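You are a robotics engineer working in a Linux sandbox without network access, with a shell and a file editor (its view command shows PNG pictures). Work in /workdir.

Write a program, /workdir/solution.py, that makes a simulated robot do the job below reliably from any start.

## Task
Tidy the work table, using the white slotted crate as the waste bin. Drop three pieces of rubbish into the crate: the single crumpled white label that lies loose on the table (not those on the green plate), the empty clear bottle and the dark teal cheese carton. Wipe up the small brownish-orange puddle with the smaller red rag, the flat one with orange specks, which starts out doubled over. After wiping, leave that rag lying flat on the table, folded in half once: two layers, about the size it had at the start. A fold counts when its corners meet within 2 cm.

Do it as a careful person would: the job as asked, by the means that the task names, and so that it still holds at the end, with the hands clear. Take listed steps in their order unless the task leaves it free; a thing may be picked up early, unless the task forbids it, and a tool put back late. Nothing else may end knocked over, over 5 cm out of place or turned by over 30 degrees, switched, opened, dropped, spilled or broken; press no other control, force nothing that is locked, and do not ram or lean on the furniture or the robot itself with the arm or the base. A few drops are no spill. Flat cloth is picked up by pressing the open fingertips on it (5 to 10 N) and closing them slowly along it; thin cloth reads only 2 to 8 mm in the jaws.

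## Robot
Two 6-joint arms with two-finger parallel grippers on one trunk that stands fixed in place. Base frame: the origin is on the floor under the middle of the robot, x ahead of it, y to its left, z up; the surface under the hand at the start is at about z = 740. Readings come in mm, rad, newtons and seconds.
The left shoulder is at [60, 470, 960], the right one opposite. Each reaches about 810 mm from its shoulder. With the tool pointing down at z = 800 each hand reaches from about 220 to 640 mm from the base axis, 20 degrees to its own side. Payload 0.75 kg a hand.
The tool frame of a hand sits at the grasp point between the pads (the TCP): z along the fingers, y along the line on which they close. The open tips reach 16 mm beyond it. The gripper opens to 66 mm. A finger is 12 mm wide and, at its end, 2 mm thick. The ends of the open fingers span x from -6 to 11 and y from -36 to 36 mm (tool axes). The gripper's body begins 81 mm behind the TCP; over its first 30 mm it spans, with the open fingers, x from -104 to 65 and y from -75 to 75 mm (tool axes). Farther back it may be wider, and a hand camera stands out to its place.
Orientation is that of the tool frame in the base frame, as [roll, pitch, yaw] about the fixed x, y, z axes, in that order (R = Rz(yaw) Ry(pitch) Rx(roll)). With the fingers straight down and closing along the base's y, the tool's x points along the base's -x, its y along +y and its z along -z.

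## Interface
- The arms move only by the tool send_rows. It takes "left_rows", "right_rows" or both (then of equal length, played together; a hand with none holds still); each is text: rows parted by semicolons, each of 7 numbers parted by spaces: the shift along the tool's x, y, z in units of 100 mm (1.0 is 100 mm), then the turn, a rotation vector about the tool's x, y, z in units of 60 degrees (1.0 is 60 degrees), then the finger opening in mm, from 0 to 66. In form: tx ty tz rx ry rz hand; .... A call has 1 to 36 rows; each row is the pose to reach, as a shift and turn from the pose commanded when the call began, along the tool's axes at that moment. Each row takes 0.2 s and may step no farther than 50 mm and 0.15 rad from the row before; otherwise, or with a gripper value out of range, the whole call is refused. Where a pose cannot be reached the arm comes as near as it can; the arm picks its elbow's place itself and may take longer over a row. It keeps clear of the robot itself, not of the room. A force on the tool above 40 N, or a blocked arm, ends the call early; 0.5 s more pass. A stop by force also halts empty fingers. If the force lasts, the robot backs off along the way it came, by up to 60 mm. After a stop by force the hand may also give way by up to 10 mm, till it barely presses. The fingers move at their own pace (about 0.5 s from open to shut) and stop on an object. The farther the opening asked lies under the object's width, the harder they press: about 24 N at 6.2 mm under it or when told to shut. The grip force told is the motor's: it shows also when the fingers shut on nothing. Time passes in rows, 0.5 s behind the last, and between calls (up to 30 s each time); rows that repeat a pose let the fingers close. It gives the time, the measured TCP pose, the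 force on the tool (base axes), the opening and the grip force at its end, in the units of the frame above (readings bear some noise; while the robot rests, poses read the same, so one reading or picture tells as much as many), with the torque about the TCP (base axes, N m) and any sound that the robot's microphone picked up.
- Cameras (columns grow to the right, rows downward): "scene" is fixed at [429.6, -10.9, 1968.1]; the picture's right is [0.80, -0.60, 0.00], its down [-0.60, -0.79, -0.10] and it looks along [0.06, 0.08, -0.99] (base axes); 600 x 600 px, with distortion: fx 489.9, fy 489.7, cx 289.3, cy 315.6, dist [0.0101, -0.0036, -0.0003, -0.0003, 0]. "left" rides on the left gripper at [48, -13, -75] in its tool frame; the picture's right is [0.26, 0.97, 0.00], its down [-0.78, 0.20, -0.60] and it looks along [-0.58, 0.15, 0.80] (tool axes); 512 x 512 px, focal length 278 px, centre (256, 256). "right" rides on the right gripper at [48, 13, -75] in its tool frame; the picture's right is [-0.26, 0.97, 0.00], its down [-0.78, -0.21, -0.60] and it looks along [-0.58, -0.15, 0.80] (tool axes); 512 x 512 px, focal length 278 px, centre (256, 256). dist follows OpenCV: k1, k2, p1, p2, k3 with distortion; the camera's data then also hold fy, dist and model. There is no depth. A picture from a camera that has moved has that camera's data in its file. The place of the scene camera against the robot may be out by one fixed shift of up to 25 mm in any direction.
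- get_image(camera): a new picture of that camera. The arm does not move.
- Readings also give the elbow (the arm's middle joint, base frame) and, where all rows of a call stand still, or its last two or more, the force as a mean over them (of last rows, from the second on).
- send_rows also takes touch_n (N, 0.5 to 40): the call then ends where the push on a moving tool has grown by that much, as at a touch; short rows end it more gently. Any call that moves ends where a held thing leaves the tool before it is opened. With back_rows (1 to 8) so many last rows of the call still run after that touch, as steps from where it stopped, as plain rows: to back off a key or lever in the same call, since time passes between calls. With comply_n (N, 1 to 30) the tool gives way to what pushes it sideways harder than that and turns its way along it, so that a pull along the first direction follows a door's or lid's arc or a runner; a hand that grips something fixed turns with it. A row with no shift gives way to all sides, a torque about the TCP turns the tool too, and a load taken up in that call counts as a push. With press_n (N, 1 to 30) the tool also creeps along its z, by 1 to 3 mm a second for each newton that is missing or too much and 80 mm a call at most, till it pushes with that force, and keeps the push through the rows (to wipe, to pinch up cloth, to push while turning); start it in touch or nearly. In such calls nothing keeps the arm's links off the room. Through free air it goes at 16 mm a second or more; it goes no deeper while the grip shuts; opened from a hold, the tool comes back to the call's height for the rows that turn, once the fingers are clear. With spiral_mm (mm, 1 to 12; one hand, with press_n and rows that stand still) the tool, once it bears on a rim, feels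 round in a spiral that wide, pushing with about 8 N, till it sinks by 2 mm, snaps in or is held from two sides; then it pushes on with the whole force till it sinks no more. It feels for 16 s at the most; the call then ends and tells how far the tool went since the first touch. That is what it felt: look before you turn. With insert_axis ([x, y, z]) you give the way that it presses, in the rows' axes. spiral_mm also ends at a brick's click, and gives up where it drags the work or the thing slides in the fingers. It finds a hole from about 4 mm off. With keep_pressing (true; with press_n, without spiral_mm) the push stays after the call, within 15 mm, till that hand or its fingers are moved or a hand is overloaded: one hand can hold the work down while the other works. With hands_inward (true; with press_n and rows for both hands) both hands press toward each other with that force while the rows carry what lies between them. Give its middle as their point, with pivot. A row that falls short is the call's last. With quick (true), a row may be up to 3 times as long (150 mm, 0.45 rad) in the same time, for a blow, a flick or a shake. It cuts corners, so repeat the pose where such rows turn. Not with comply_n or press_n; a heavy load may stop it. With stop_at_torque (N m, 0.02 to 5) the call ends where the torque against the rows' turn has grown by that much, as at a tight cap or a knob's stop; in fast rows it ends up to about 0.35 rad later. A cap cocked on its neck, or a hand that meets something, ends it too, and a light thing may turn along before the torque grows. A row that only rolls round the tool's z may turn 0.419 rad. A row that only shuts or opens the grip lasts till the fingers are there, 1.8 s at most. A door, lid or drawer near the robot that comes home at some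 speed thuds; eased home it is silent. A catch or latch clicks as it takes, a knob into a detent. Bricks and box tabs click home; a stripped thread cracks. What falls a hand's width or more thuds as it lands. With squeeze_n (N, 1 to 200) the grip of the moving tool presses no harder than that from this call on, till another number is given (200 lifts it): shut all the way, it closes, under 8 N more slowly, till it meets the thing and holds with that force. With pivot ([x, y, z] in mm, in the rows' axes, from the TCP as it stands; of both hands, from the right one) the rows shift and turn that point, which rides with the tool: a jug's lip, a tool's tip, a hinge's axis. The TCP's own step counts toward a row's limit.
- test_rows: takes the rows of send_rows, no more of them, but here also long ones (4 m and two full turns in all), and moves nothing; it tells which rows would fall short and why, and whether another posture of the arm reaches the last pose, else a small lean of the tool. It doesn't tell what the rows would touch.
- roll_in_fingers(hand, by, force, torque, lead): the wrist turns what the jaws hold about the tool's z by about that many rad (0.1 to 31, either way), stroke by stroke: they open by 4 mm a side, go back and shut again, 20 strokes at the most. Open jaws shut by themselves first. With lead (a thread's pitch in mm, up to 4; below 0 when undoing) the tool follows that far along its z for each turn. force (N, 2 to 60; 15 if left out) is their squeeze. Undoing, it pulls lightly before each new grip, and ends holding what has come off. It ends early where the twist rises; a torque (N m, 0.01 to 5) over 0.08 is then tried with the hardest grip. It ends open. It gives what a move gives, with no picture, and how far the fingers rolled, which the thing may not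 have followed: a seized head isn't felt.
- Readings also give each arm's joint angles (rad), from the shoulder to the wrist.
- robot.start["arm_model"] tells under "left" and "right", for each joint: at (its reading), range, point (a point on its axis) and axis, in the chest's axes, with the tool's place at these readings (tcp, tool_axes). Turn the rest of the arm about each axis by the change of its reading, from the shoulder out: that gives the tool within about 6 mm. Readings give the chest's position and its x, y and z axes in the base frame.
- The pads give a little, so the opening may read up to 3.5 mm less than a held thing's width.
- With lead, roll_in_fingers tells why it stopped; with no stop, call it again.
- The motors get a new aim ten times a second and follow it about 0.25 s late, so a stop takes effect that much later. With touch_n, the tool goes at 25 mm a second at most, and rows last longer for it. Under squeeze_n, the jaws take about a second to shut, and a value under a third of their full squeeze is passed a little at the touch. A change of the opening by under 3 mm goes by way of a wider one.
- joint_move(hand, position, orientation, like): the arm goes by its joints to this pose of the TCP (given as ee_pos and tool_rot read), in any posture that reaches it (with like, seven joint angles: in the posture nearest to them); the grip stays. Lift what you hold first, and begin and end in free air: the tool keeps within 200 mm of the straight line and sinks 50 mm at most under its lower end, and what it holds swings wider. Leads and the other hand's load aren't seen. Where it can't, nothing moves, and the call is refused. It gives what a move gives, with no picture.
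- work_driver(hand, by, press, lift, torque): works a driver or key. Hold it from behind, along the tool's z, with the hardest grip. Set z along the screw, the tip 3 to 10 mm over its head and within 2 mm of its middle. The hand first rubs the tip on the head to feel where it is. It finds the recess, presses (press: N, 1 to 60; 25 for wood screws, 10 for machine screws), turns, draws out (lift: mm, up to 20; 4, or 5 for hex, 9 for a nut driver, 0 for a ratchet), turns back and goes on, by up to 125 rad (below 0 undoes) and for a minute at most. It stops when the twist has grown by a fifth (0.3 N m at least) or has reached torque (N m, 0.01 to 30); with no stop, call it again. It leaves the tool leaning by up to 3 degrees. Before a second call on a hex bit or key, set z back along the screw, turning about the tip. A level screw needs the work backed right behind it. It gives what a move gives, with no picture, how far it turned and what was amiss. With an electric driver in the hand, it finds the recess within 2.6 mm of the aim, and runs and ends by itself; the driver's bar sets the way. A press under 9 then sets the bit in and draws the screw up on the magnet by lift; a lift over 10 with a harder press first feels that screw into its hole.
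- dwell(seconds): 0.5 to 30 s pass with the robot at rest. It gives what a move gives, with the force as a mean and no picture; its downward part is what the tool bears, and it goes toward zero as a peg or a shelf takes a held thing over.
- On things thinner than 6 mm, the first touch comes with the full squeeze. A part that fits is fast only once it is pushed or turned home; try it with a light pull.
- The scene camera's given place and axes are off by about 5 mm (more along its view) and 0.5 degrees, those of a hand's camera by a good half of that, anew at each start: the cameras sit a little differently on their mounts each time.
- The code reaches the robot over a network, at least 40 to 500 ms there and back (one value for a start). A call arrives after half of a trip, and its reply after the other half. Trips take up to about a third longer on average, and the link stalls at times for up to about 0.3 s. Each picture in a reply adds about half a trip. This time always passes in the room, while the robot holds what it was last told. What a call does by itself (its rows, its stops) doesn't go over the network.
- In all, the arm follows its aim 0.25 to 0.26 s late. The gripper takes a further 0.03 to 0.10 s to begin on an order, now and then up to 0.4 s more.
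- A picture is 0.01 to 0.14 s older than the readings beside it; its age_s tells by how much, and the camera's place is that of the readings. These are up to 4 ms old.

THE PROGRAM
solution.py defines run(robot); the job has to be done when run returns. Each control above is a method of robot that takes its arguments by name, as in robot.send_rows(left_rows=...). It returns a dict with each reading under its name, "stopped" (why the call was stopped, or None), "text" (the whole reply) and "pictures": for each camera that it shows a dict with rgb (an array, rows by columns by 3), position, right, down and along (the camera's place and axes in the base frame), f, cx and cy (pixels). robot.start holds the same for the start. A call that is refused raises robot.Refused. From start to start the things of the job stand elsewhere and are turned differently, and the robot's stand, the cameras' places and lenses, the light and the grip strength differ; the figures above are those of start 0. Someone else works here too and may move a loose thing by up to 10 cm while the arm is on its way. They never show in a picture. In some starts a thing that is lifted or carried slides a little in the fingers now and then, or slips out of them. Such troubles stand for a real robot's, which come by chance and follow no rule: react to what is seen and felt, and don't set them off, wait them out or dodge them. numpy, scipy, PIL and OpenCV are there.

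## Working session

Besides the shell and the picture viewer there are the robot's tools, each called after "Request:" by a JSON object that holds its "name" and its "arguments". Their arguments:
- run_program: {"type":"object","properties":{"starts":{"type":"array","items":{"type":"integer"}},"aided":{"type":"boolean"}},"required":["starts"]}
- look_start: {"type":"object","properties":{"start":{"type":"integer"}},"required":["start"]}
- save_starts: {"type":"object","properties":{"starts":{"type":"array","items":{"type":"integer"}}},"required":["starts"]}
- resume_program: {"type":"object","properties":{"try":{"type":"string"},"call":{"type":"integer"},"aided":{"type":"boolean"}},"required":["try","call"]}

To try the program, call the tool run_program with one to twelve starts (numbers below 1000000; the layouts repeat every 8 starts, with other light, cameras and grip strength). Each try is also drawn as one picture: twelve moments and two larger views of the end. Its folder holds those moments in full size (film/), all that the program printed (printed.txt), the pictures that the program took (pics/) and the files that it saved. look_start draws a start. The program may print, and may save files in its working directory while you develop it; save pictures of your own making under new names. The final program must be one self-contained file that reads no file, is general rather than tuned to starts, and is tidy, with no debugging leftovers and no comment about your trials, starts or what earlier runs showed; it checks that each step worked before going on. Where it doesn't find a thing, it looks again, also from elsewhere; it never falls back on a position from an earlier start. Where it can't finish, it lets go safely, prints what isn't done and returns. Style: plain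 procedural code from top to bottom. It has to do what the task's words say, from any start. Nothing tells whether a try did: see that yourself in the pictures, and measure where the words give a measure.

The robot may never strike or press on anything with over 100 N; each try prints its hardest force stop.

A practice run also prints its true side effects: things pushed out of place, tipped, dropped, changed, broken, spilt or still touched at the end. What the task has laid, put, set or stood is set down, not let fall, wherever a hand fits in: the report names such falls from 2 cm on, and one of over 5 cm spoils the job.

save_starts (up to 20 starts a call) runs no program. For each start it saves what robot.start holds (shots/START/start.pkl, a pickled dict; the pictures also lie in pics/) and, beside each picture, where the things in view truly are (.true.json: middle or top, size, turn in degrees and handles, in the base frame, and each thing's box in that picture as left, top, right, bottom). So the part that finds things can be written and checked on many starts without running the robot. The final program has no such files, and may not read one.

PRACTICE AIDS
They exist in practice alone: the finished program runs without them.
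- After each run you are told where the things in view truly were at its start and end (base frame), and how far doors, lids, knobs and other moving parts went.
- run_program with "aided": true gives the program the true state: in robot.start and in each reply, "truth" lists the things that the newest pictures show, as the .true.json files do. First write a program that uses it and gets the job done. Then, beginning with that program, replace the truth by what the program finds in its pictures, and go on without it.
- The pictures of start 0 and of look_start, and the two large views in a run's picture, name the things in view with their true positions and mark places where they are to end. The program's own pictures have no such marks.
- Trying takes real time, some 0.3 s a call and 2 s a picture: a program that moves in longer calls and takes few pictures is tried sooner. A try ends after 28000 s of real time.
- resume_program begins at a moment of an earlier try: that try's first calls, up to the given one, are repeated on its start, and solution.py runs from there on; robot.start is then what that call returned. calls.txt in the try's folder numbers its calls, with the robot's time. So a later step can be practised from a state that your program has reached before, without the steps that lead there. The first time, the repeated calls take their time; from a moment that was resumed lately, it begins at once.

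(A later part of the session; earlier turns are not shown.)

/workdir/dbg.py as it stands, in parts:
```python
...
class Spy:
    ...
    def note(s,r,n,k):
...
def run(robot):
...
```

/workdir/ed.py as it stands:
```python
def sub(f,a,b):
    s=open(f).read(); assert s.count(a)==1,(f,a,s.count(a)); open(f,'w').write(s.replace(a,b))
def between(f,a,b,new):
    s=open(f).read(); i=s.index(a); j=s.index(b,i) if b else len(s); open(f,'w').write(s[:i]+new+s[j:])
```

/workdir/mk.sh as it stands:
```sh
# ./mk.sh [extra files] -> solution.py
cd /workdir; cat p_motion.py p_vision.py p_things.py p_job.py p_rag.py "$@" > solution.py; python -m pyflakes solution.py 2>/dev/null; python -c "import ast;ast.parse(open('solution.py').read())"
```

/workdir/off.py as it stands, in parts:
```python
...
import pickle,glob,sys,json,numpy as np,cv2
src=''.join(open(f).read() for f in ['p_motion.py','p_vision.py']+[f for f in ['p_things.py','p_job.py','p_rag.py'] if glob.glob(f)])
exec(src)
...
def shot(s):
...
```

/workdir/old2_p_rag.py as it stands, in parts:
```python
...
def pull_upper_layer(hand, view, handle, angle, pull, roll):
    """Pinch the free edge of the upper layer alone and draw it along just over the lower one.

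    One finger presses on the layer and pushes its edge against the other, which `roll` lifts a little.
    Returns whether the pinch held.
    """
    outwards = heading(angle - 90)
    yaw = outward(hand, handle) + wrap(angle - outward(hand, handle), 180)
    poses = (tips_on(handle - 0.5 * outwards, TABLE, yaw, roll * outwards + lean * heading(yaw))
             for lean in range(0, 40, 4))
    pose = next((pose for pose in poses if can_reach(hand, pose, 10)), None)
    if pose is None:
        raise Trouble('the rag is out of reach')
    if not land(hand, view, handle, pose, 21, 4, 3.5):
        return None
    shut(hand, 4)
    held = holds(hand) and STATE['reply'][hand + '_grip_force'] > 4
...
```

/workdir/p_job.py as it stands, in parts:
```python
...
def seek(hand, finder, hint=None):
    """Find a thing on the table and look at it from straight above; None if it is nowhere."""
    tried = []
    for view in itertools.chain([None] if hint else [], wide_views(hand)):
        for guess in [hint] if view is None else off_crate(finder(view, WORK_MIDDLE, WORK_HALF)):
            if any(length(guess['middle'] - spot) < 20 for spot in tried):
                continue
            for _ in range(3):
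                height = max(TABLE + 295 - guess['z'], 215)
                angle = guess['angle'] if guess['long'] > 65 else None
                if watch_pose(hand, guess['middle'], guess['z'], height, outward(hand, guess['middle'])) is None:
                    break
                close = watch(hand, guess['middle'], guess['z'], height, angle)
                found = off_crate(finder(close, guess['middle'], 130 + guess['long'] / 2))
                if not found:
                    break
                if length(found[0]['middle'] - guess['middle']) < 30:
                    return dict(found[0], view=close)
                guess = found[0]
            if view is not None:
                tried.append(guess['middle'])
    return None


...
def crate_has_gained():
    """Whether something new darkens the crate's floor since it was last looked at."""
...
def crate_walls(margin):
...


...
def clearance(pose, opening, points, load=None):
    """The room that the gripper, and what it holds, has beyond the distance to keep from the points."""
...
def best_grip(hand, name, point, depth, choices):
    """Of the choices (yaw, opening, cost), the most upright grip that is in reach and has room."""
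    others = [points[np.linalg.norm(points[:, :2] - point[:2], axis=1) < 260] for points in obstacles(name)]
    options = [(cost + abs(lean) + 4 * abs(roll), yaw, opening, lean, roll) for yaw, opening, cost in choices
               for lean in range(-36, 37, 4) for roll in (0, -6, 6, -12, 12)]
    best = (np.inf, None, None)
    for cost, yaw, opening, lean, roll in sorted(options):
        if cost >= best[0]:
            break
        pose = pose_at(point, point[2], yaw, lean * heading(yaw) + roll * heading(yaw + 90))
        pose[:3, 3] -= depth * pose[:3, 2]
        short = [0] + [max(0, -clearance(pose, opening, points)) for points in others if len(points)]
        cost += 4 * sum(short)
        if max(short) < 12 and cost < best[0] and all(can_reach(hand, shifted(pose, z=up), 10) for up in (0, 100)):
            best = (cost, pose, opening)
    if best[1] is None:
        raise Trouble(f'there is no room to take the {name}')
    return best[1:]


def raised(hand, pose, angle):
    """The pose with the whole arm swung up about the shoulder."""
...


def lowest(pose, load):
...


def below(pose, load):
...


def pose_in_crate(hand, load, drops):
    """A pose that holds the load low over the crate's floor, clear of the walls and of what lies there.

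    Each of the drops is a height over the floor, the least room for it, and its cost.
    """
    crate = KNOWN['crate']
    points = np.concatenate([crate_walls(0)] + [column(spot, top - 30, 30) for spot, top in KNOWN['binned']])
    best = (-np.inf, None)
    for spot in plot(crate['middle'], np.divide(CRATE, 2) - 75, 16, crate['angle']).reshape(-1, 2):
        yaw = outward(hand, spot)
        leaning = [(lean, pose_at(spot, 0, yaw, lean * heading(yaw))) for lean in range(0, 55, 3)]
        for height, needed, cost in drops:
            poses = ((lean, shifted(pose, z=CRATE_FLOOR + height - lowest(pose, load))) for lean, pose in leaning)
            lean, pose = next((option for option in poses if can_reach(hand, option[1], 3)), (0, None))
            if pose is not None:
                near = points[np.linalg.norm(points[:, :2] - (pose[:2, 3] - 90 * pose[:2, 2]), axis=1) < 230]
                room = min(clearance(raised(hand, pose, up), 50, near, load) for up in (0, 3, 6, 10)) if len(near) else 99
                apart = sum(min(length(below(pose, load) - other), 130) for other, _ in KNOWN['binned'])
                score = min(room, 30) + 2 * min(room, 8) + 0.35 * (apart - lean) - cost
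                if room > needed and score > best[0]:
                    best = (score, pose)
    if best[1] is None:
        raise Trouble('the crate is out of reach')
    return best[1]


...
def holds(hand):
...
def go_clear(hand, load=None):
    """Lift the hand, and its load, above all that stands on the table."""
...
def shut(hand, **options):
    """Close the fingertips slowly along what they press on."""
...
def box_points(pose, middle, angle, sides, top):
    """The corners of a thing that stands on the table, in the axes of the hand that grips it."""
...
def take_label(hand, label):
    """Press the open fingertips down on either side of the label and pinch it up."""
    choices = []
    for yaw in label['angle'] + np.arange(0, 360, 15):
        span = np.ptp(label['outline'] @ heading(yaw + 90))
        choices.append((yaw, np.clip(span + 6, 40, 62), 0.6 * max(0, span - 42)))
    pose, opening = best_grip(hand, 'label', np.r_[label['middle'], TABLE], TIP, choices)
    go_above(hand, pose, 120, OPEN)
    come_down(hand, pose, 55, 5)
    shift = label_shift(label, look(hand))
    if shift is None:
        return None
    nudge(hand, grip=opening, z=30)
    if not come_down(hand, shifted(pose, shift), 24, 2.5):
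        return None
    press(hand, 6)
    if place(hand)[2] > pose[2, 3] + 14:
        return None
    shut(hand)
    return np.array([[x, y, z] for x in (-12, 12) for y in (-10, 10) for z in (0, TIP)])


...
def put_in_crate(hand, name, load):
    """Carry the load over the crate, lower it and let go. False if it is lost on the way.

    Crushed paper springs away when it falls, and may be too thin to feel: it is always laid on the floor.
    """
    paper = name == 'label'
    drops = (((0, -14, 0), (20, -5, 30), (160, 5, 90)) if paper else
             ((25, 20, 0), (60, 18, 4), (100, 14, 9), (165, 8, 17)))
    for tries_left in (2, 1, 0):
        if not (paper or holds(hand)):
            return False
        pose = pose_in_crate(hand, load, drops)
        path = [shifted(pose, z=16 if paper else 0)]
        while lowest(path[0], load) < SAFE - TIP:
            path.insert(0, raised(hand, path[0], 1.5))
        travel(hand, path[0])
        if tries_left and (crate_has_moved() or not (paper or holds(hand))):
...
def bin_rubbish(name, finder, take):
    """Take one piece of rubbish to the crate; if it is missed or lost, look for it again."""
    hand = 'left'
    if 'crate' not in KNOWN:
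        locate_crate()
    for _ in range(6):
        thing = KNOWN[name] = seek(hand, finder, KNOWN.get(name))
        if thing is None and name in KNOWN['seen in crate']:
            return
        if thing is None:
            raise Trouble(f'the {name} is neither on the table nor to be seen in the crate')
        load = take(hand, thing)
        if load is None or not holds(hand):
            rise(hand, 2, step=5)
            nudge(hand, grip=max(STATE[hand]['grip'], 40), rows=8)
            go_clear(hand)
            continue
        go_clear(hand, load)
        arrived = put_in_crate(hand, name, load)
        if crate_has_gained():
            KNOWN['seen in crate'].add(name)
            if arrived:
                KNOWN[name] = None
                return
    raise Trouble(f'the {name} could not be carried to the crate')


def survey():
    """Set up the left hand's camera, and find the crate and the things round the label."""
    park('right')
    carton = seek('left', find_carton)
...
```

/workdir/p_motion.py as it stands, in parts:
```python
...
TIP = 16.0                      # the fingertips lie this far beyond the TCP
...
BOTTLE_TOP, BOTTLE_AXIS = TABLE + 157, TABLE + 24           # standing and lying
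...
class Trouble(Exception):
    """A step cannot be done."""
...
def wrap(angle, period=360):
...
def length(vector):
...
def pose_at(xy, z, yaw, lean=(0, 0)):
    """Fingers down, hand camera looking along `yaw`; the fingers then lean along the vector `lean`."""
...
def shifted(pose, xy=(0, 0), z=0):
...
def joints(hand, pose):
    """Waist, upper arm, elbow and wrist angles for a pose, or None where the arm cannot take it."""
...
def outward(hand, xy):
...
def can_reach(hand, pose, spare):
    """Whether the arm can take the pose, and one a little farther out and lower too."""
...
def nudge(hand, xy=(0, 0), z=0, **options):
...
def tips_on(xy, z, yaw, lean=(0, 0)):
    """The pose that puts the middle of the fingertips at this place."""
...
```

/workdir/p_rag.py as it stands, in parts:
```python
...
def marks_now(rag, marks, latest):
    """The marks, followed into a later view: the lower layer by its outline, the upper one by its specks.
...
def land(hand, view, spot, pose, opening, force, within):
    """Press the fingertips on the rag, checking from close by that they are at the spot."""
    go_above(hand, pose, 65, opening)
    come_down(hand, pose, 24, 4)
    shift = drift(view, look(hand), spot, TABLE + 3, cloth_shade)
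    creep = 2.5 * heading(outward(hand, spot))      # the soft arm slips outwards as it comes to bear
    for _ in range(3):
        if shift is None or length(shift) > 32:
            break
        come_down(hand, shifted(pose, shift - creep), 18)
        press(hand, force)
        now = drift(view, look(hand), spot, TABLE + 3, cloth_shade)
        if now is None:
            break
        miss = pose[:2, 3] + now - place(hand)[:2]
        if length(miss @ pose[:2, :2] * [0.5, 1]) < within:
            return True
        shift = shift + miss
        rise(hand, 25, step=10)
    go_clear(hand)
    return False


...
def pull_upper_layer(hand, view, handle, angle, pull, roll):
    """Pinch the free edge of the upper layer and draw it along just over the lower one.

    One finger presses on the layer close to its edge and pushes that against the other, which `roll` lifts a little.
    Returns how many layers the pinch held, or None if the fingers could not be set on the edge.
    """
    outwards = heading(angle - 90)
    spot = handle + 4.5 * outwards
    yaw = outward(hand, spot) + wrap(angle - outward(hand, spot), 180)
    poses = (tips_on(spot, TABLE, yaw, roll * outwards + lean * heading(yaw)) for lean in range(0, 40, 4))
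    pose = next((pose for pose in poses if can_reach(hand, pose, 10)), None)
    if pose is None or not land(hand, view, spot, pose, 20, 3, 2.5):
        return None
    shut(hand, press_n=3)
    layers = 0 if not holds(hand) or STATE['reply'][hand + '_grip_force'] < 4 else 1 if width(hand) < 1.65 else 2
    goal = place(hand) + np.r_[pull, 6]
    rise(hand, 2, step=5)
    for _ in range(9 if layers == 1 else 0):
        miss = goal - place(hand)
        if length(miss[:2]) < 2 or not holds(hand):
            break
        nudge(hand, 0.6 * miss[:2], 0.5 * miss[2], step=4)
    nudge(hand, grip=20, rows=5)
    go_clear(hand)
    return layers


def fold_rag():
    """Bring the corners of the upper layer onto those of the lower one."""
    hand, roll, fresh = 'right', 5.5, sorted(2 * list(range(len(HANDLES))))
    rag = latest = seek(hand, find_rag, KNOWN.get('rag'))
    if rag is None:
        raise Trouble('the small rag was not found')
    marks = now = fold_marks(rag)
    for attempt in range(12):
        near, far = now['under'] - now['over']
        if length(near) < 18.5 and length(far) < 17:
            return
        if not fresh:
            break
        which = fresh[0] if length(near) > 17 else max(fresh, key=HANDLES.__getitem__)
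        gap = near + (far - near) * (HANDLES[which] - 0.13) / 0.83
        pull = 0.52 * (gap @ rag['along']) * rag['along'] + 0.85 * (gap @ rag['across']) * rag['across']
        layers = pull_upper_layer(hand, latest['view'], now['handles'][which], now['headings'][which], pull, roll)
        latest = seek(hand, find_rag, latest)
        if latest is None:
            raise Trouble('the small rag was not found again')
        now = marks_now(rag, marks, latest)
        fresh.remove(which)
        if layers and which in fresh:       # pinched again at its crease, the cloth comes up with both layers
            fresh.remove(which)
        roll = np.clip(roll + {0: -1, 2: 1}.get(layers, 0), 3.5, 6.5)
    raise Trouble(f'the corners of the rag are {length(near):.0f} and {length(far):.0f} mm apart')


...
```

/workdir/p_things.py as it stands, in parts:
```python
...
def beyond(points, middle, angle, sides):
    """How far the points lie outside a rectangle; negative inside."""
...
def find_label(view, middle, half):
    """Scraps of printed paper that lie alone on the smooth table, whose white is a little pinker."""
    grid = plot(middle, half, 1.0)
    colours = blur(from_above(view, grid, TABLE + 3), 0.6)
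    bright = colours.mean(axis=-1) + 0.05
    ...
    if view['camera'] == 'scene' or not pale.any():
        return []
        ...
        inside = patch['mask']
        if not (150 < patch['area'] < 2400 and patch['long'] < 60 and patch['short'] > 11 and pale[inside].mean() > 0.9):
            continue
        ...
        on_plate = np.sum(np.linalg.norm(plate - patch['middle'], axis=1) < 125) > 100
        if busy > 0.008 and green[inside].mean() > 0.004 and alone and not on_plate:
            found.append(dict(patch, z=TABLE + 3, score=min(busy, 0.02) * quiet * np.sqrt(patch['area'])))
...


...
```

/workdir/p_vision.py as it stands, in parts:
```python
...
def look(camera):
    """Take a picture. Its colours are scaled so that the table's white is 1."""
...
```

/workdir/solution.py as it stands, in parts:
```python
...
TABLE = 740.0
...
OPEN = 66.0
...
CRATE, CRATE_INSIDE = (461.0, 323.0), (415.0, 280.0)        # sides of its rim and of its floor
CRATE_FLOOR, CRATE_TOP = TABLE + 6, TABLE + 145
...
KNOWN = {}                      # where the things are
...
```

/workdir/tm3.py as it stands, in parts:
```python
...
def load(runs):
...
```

```bash
cd /workdir && python - <<'EOF'
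from ed import *
# rag pinch
sub('p_rag.py',"""    spot = handle + 4.5 * outwards
    yaw = outward(hand, spot) + wrap(angle - outward(hand, spot), 180)
    poses = (tips_on(spot, TABLE""","""    yaw = outward(hand, handle) + wrap(angle - outward(hand, handle), 180)
    poses = (tips_on(handle, TABLE""")
sub('p_rag.py',"land(hand, view, spot, pose, 20, 3, 2.5)","land(hand, view, handle, pose, 20, 3, 2.2)")
sub('p_rag.py',"    One finger presses on the layer close to its edge and pushes that against the other, which `roll` lifts a little.","    One finger presses on the layer and pushes its edge against the other, which `roll` lifts a little.")
sub('p_rag.py',"hand, roll, fresh = 'right', 5.5,","hand, roll, fresh = 'right', 4,")
sub('p_rag.py',"roll = np.clip(roll + {0: -1, 2: 1}.get(layers, 0), 3.5, 6.5)","roll = np.clip(roll + {0: -1.2, 2: 1.5}.get(layers, 0), 1.5, 6)")
sub('p_rag.py',"if length(near) < 18.5 and length(far) < 17:","if length(near) < 18 and length(far) < 16:")
# seek
sub('p_job.py',"""            for _ in range(3):
                height = max(TABLE + 295""","""            for within in (12, 20, 30):
                height = max(TABLE + 295""")
sub('p_job.py',"if length(found[0]['middle'] - guess['middle']) < 30:","if length(found[0]['middle'] - guess['middle']) < within:")
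# label
sub('p_job.py',"np.clip(span + 6, 40, 62)","np.clip(span + 14, 44, OPEN)")
sub('p_things.py',"patch['short'] > 11 and","patch['short'] > 14 and")
sub('p_things.py',"""        if busy > 0.008 and green[inside].mean() > 0.004 and alone and not on_plate:""","""        by_bottle = KNOWN.get('bottle') and length(patch['middle'] - KNOWN['bottle']['middle']) < 50
        if busy > 0.008 and green[inside].mean() > 0.004 and alone and not (on_plate or by_bottle):""")
between('p_job.py',"        load = take(hand, thing)","    raise Trouble(f'the {name} could not be carried","""        load = take(hand, thing)
        if load is None:
            go_clear(hand)
            continue
        go_clear(hand, load)
        if not holds(hand) and (name != 'label' or finder(look(hand), thing['middle'], 110)):
            continue
        arrived = put_in_crate(hand, name, load)
        gained = crate_has_gained()
        if name == 'label' and not gained:      # it may cling to a finger
            nudge(hand, grip=0, rows=4)
            put_in_crate(hand, name, load)
            gained = crate_has_gained()
        if gained:
            KNOWN['seen in crate'].add(name)
            if arrived:
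                KNOWN[name] = None
                return
""")
between('p_job.py',"        for height, needed, cost in drops:","    if best[1] is None:\n        raise Trouble('the crate is out","""        for (height, needed, cost), (spare, stretch) in itertools.product(drops, ((16, 0), (3, 10))):
            poses = ((lean, shifted(pose, z=CRATE_FLOOR + height - lowest(pose, load))) for lean, pose in leaning)
            lean, pose = next((option for option in poses if can_reach(hand, option[1], spare)), (0, None))
            if pose is None:
                continue
            near = points[np.linalg.norm(points[:, :2] - (pose[:2, 3] - 90 * pose[:2, 2]), axis=1) < 230]
            room = -beyond(pose[:3, 3] + load @ pose[:3, :3].T, crate['middle'], crate['angle'], CRATE_INSIDE).max() - 12
            if len(near):
                room = min(room, *(clearance(raised(hand, pose, up), 50, near, load) for up in (0, 3, 6, 10)))
            apart = sum(min(length(below(pose, load) - other), 120) for other, _ in KNOWN['binned'])
            score = min(room, 30) + 2 * min(room, 8) + 0.35 * (apart - lean) - cost - stretch
            if room > needed and score > best[0]:
                best = (score, pose)
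""")
sub('p_job.py',"((25, 20, 0), (60, 18, 4), (100, 14, 9), (165, 8, 17))","((25, 20, 0), (60, 18, 4), (100, 14, 11), (165, 8, 22))")
EOF
cat t6.py | head -30; cat t5.py | head -30
```

```text
from off import *
out=[]
for s in (0,1,3,5):
    vs=[v for i,v,T in views(f'runs/017_start{s}','right')]
    for j in (1,2,6,7,8): 
        c=vs[j]['colours']; 
        if j>2: c=c[90:340,130:380]; c=c**0.8*1.15
        out.append(tag(cv2.resize(img(c),(320,320),interpolation=cv2.INTER_AREA if j<3 else cv2.INTER_CUBIC),f'{s}/{j}'))
sheet(out,5)
from off import *
from collections import Counter
C=Counter(); B=[]; M=[]; W=[]
for tg,v,T in cached():
    for f,n in ((find_bottle,'empty bottle'),(find_carton,'cheese carton')):
        if n not in T or n[0] not in sys.argv[1]: continue
        c=np.array(T[n]['centre'],float)
        if c[0]>590: continue
        F=f(v,WORK_MIDDLE,WORK_HALF); top=BOTTLE_TOP if f is find_bottle else 775
        vis=np.isfinite(from_above(v,plot(c[:2],(25,25) if f is find_bottle else (30,62),5),top)).all()
        good=[p for p in F if length(p['middle']-c[:2])<60]; bad=[p for p in F if length(p['middle']-c[:2])>=60]
        k=n[:6]+(' scene' if v['camera']=='scene' else ' hand')
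        if vis: C[k+(' hit' if good else ' miss')]+=1
        if good and good[0]['z']!=top: W.append(tg+n[0])
        if bad: B.append(('*' if F[0] is bad[0] else '')+'%s%s %s %d;'%(tg,n[0],bad[0]['middle'].round(),bad[0]['z']))
        if vis and not good: M.append(tg+n[0])
print(sorted(C.items())); print('miss',*M); print('wrong pose',*W); print('false',' '.join(B)[:1200])
```

```bash
cd /workdir && cat > t9.py <<'EOF'
from off import *
import time
C={0:(785,331,-6),1:(785,295,-91),2:(751,270,91),3:(751,328,-99),4:(716,372,-90),5:(708,359,-61),6:(762,375,119),7:(760,337,-150)}
src2=open('p_job.py').read(); drops=eval(src2[src2.index('((25, 20, 0)'):src2.index('    for tries_left')].strip()[:-1])
for k,(x,y,a) in C.items():
    shot(0); KNOWN['crate']={'middle':np.array([x,y],float),'angle':a+90}; out=[]; t=time.process_time()
    P=pose_at([400,200],885,-30); Q=pose_at([320,100],765,-90)
    for n,load,d in(('L',np.array([[x,y,z] for x in (-12, 12) for y in (-10, 10) for z in (0, TIP)]),((0,-14,0),(20,-5,30),(160,5,90))),('B',box_points(P,P[:2,3],0,(50,50),BOTTLE_TOP),drops),('C',box_points(Q,Q[:2,3],90,(122,58),775),drops)):
        p=pose_in_crate('left',load,d); cr=KNOWN['crate']
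        m=-beyond(p[:3,3]+load@p[:3,:3].T,cr['middle'],cr['angle'],CRATE_INSIDE).max()
        out.append('%s h%3d lean%2d bend%2d foot%3d apart%s'%(n,lowest(p,load)-CRATE_FLOOR+.5,np.degrees(np.arccos(-p[2,2]))+.5,np.degrees(joints('left',p)[2]),m,[int(length(below(p,load)-o)) for o,_ in KNOWN['binned']]))
        KNOWN['binned'].append((below(p,load),BOTTLE_TOP+6 if n=='B' else TABLE+45))
    print(k,' | '.join(out),'cpu %.1f'%(time.process_time()-t))
EOF
python t9.py
```

```text
0 L h  0 lean39 bend29 foot105 apart[] | B h 25 lean33 bend26 foot 49 apart[117] | C h100 lean36 bend27 foot 39 apart[66, 182] cpu 7.7
1 L h  0 lean36 bend42 foot102 apart[] | B h 25 lean18 bend30 foot 37 apart[108] | C h100 lean15 bend26 foot 34 apart[60, 119] cpu 8.0
2 L h  0 lean30 bend40 foot120 apart[] | B h 25 lean 3 bend31 foot 38 apart[103] | C h100 lean54 bend29 foot 93 apart[82, 174] cpu 9.9
3 L h  0 lean 6 bend36 foot 87 apart[] | B h 25 lean30 bend33 foot 43 apart[127] | C h100 lean42 bend31 foot 51 apart[120, 118] cpu 10.5
4 L h  0 lean 0 bend37 foot102 apart[] | B h 25 lean24 bend32 foot 48 apart[123] | C h100 lean30 bend27 foot 42 apart[110, 111] cpu 12.6
5 L h  0 lean 6 bend37 foot115 apart[] | B h 25 lean21 bend29 foot 54 apart[120] | C h 60 lean 3 bend28 foot 36 apart[45, 162] cpu 14.2
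6 L h  0 lean42 bend43 foot 94 apart[] | B h 25 lean 6 bend31 foot 56 apart[111] | C h100 lean42 bend28 foot 33 apart[113, 158] cpu 11.1
7 L h  0 lean36 bend41 foot109 apart[] | B h 25 lean 3 bend32 foot 40 apart[114] | C h100 lean42 bend31 foot 44 apart[108, 180] cpu 11.4
```

```bash
cd /workdir && python - <<'EOF'
from ed import *
between('p_job.py',"            room = -beyond(pose[:3, 3] + load","            if room > needed and score","""            footprint = np.float32(pose[:3, 3] + load @ pose[:3, :3].T)[:, :2]
            room = -beyond(footprint, crate['middle'], crate['angle'], CRATE_INSIDE).max() - 12
            if len(near):
                room = min(room, *(clearance(raised(hand, pose, up), 50, near, load) for up in (0, 3, 6, 10)))
            hull = cv2.convexHull(footprint.copy())
            apart = sum(min(-cv2.pointPolygonTest(hull, other.tolist(), True), 55) for other, _ in KNOWN['binned'])
            score = min(room, 30) + 2 * min(room, 8) + 0.9 * apart - 0.35 * lean - cost - stretch
""")
sub('t9.py',"[int(length(below(p,load)-o)) for","[int(-cv2.pointPolygonTest(cv2.convexHull(np.float32(p[:3,3]+load@p[:3,:3].T)[:,:2].copy()),o.tolist(),True)) for")
sub('t9.py',"        KNOWN['binned'].append","        out[-1]+=' room%d'%min(clearance(raised('left',p,u),50,crate_walls(0),load) for u in(0,3,6,10))\n        KNOWN['binned'].append")
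EOF
python t9.py
```

```text
0 L h  0 lean39 bend29 foot105 apart[] room-1 | B h 25 lean33 bend26 foot 49 apart[82] room38 | C h100 lean36 bend27 foot 39 apart[36, 153] room28 cpu 9.0
1 L h  0 lean36 bend42 foot102 apart[] room17 | B h 25 lean15 bend26 foot 36 apart[54] room31 | C h165 lean54 bend29 foot 41 apart[38, 50] room57 cpu 10.3
2 L h  0 lean30 bend40 foot120 apart[] room22 | B h 25 lean 3 bend31 foot 38 apart[64] room26 | C h100 lean21 bend29 foot 28 apart[49, 76] room27 cpu 10.7
3 L h  0 lean 6 bend36 foot 87 apart[] room28 | B h 25 lean21 bend32 foot 45 apart[58] room36 | C h100 lean42 bend30 foot 33 apart[62, 99] room24 cpu 12.0
4 L h  0 lean 0 bend37 foot102 apart[] room36 | B h 25 lean18 bend28 foot 48 apart[58] room38 | C h165 lean39 bend25 foot 43 apart[66, 72] room57 cpu 13.7
5 L h  0 lean 6 bend37 foot115 apart[] room23 | B h 25 lean21 bend29 foot 54 apart[71] room33 | C h100 lean 9 bend29 foot 34 apart[26, 136] room28 cpu 14.7
6 L h  0 lean42 bend43 foot 94 apart[] room22 | B h 25 lean 6 bend31 foot 56 apart[68] room35 | C h100 lean42 bend28 foot 33 apart[81, 95] room24 cpu 12.3
7 L h  0 lean36 bend41 foot109 apart[] room12 | B h 25 lean 6 bend32 foot 41 apart[58] room24 | C h100 lean42 bend31 foot 44 apart[73, 99] room24 cpu 11.9
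```

```bash
cd /workdir && ./mk.sh dbg.py
cat > sm.sh <<'EOF'
# ./sm.sh 033 -> summary of label pinches, stops and rag pinches
for r in runs/$1*; do echo "== $r  stops $(grep -c '!' $r/note.txt) takes $(grep -c 'take_' $r/note.txt) lands-failed $(grep -c 'pull_upper_layer(right) -> None' $r/note.txt)"; grep -h "shut(left\|gained\|shut(right\|pull_upper\|marks_now" $r/note.txt | sed 's/shut([a-z]*) -> None at .*\] w/w/; s/pull_upper_layer(right) ->/L/; s/TRUE \[[^]]*\] =//; s/open.*//; s/marks_now() ->//; s/crate_has_gained() ->//; s/^[0-9]* t[0-9]*//' | awk '/seen/{sub(/\] .*/,"]"); print; next}{printf "%s|",$0}'; done | cut -c1-170
EOF
chmod +x sm.sh
```

```text
(no output)
```

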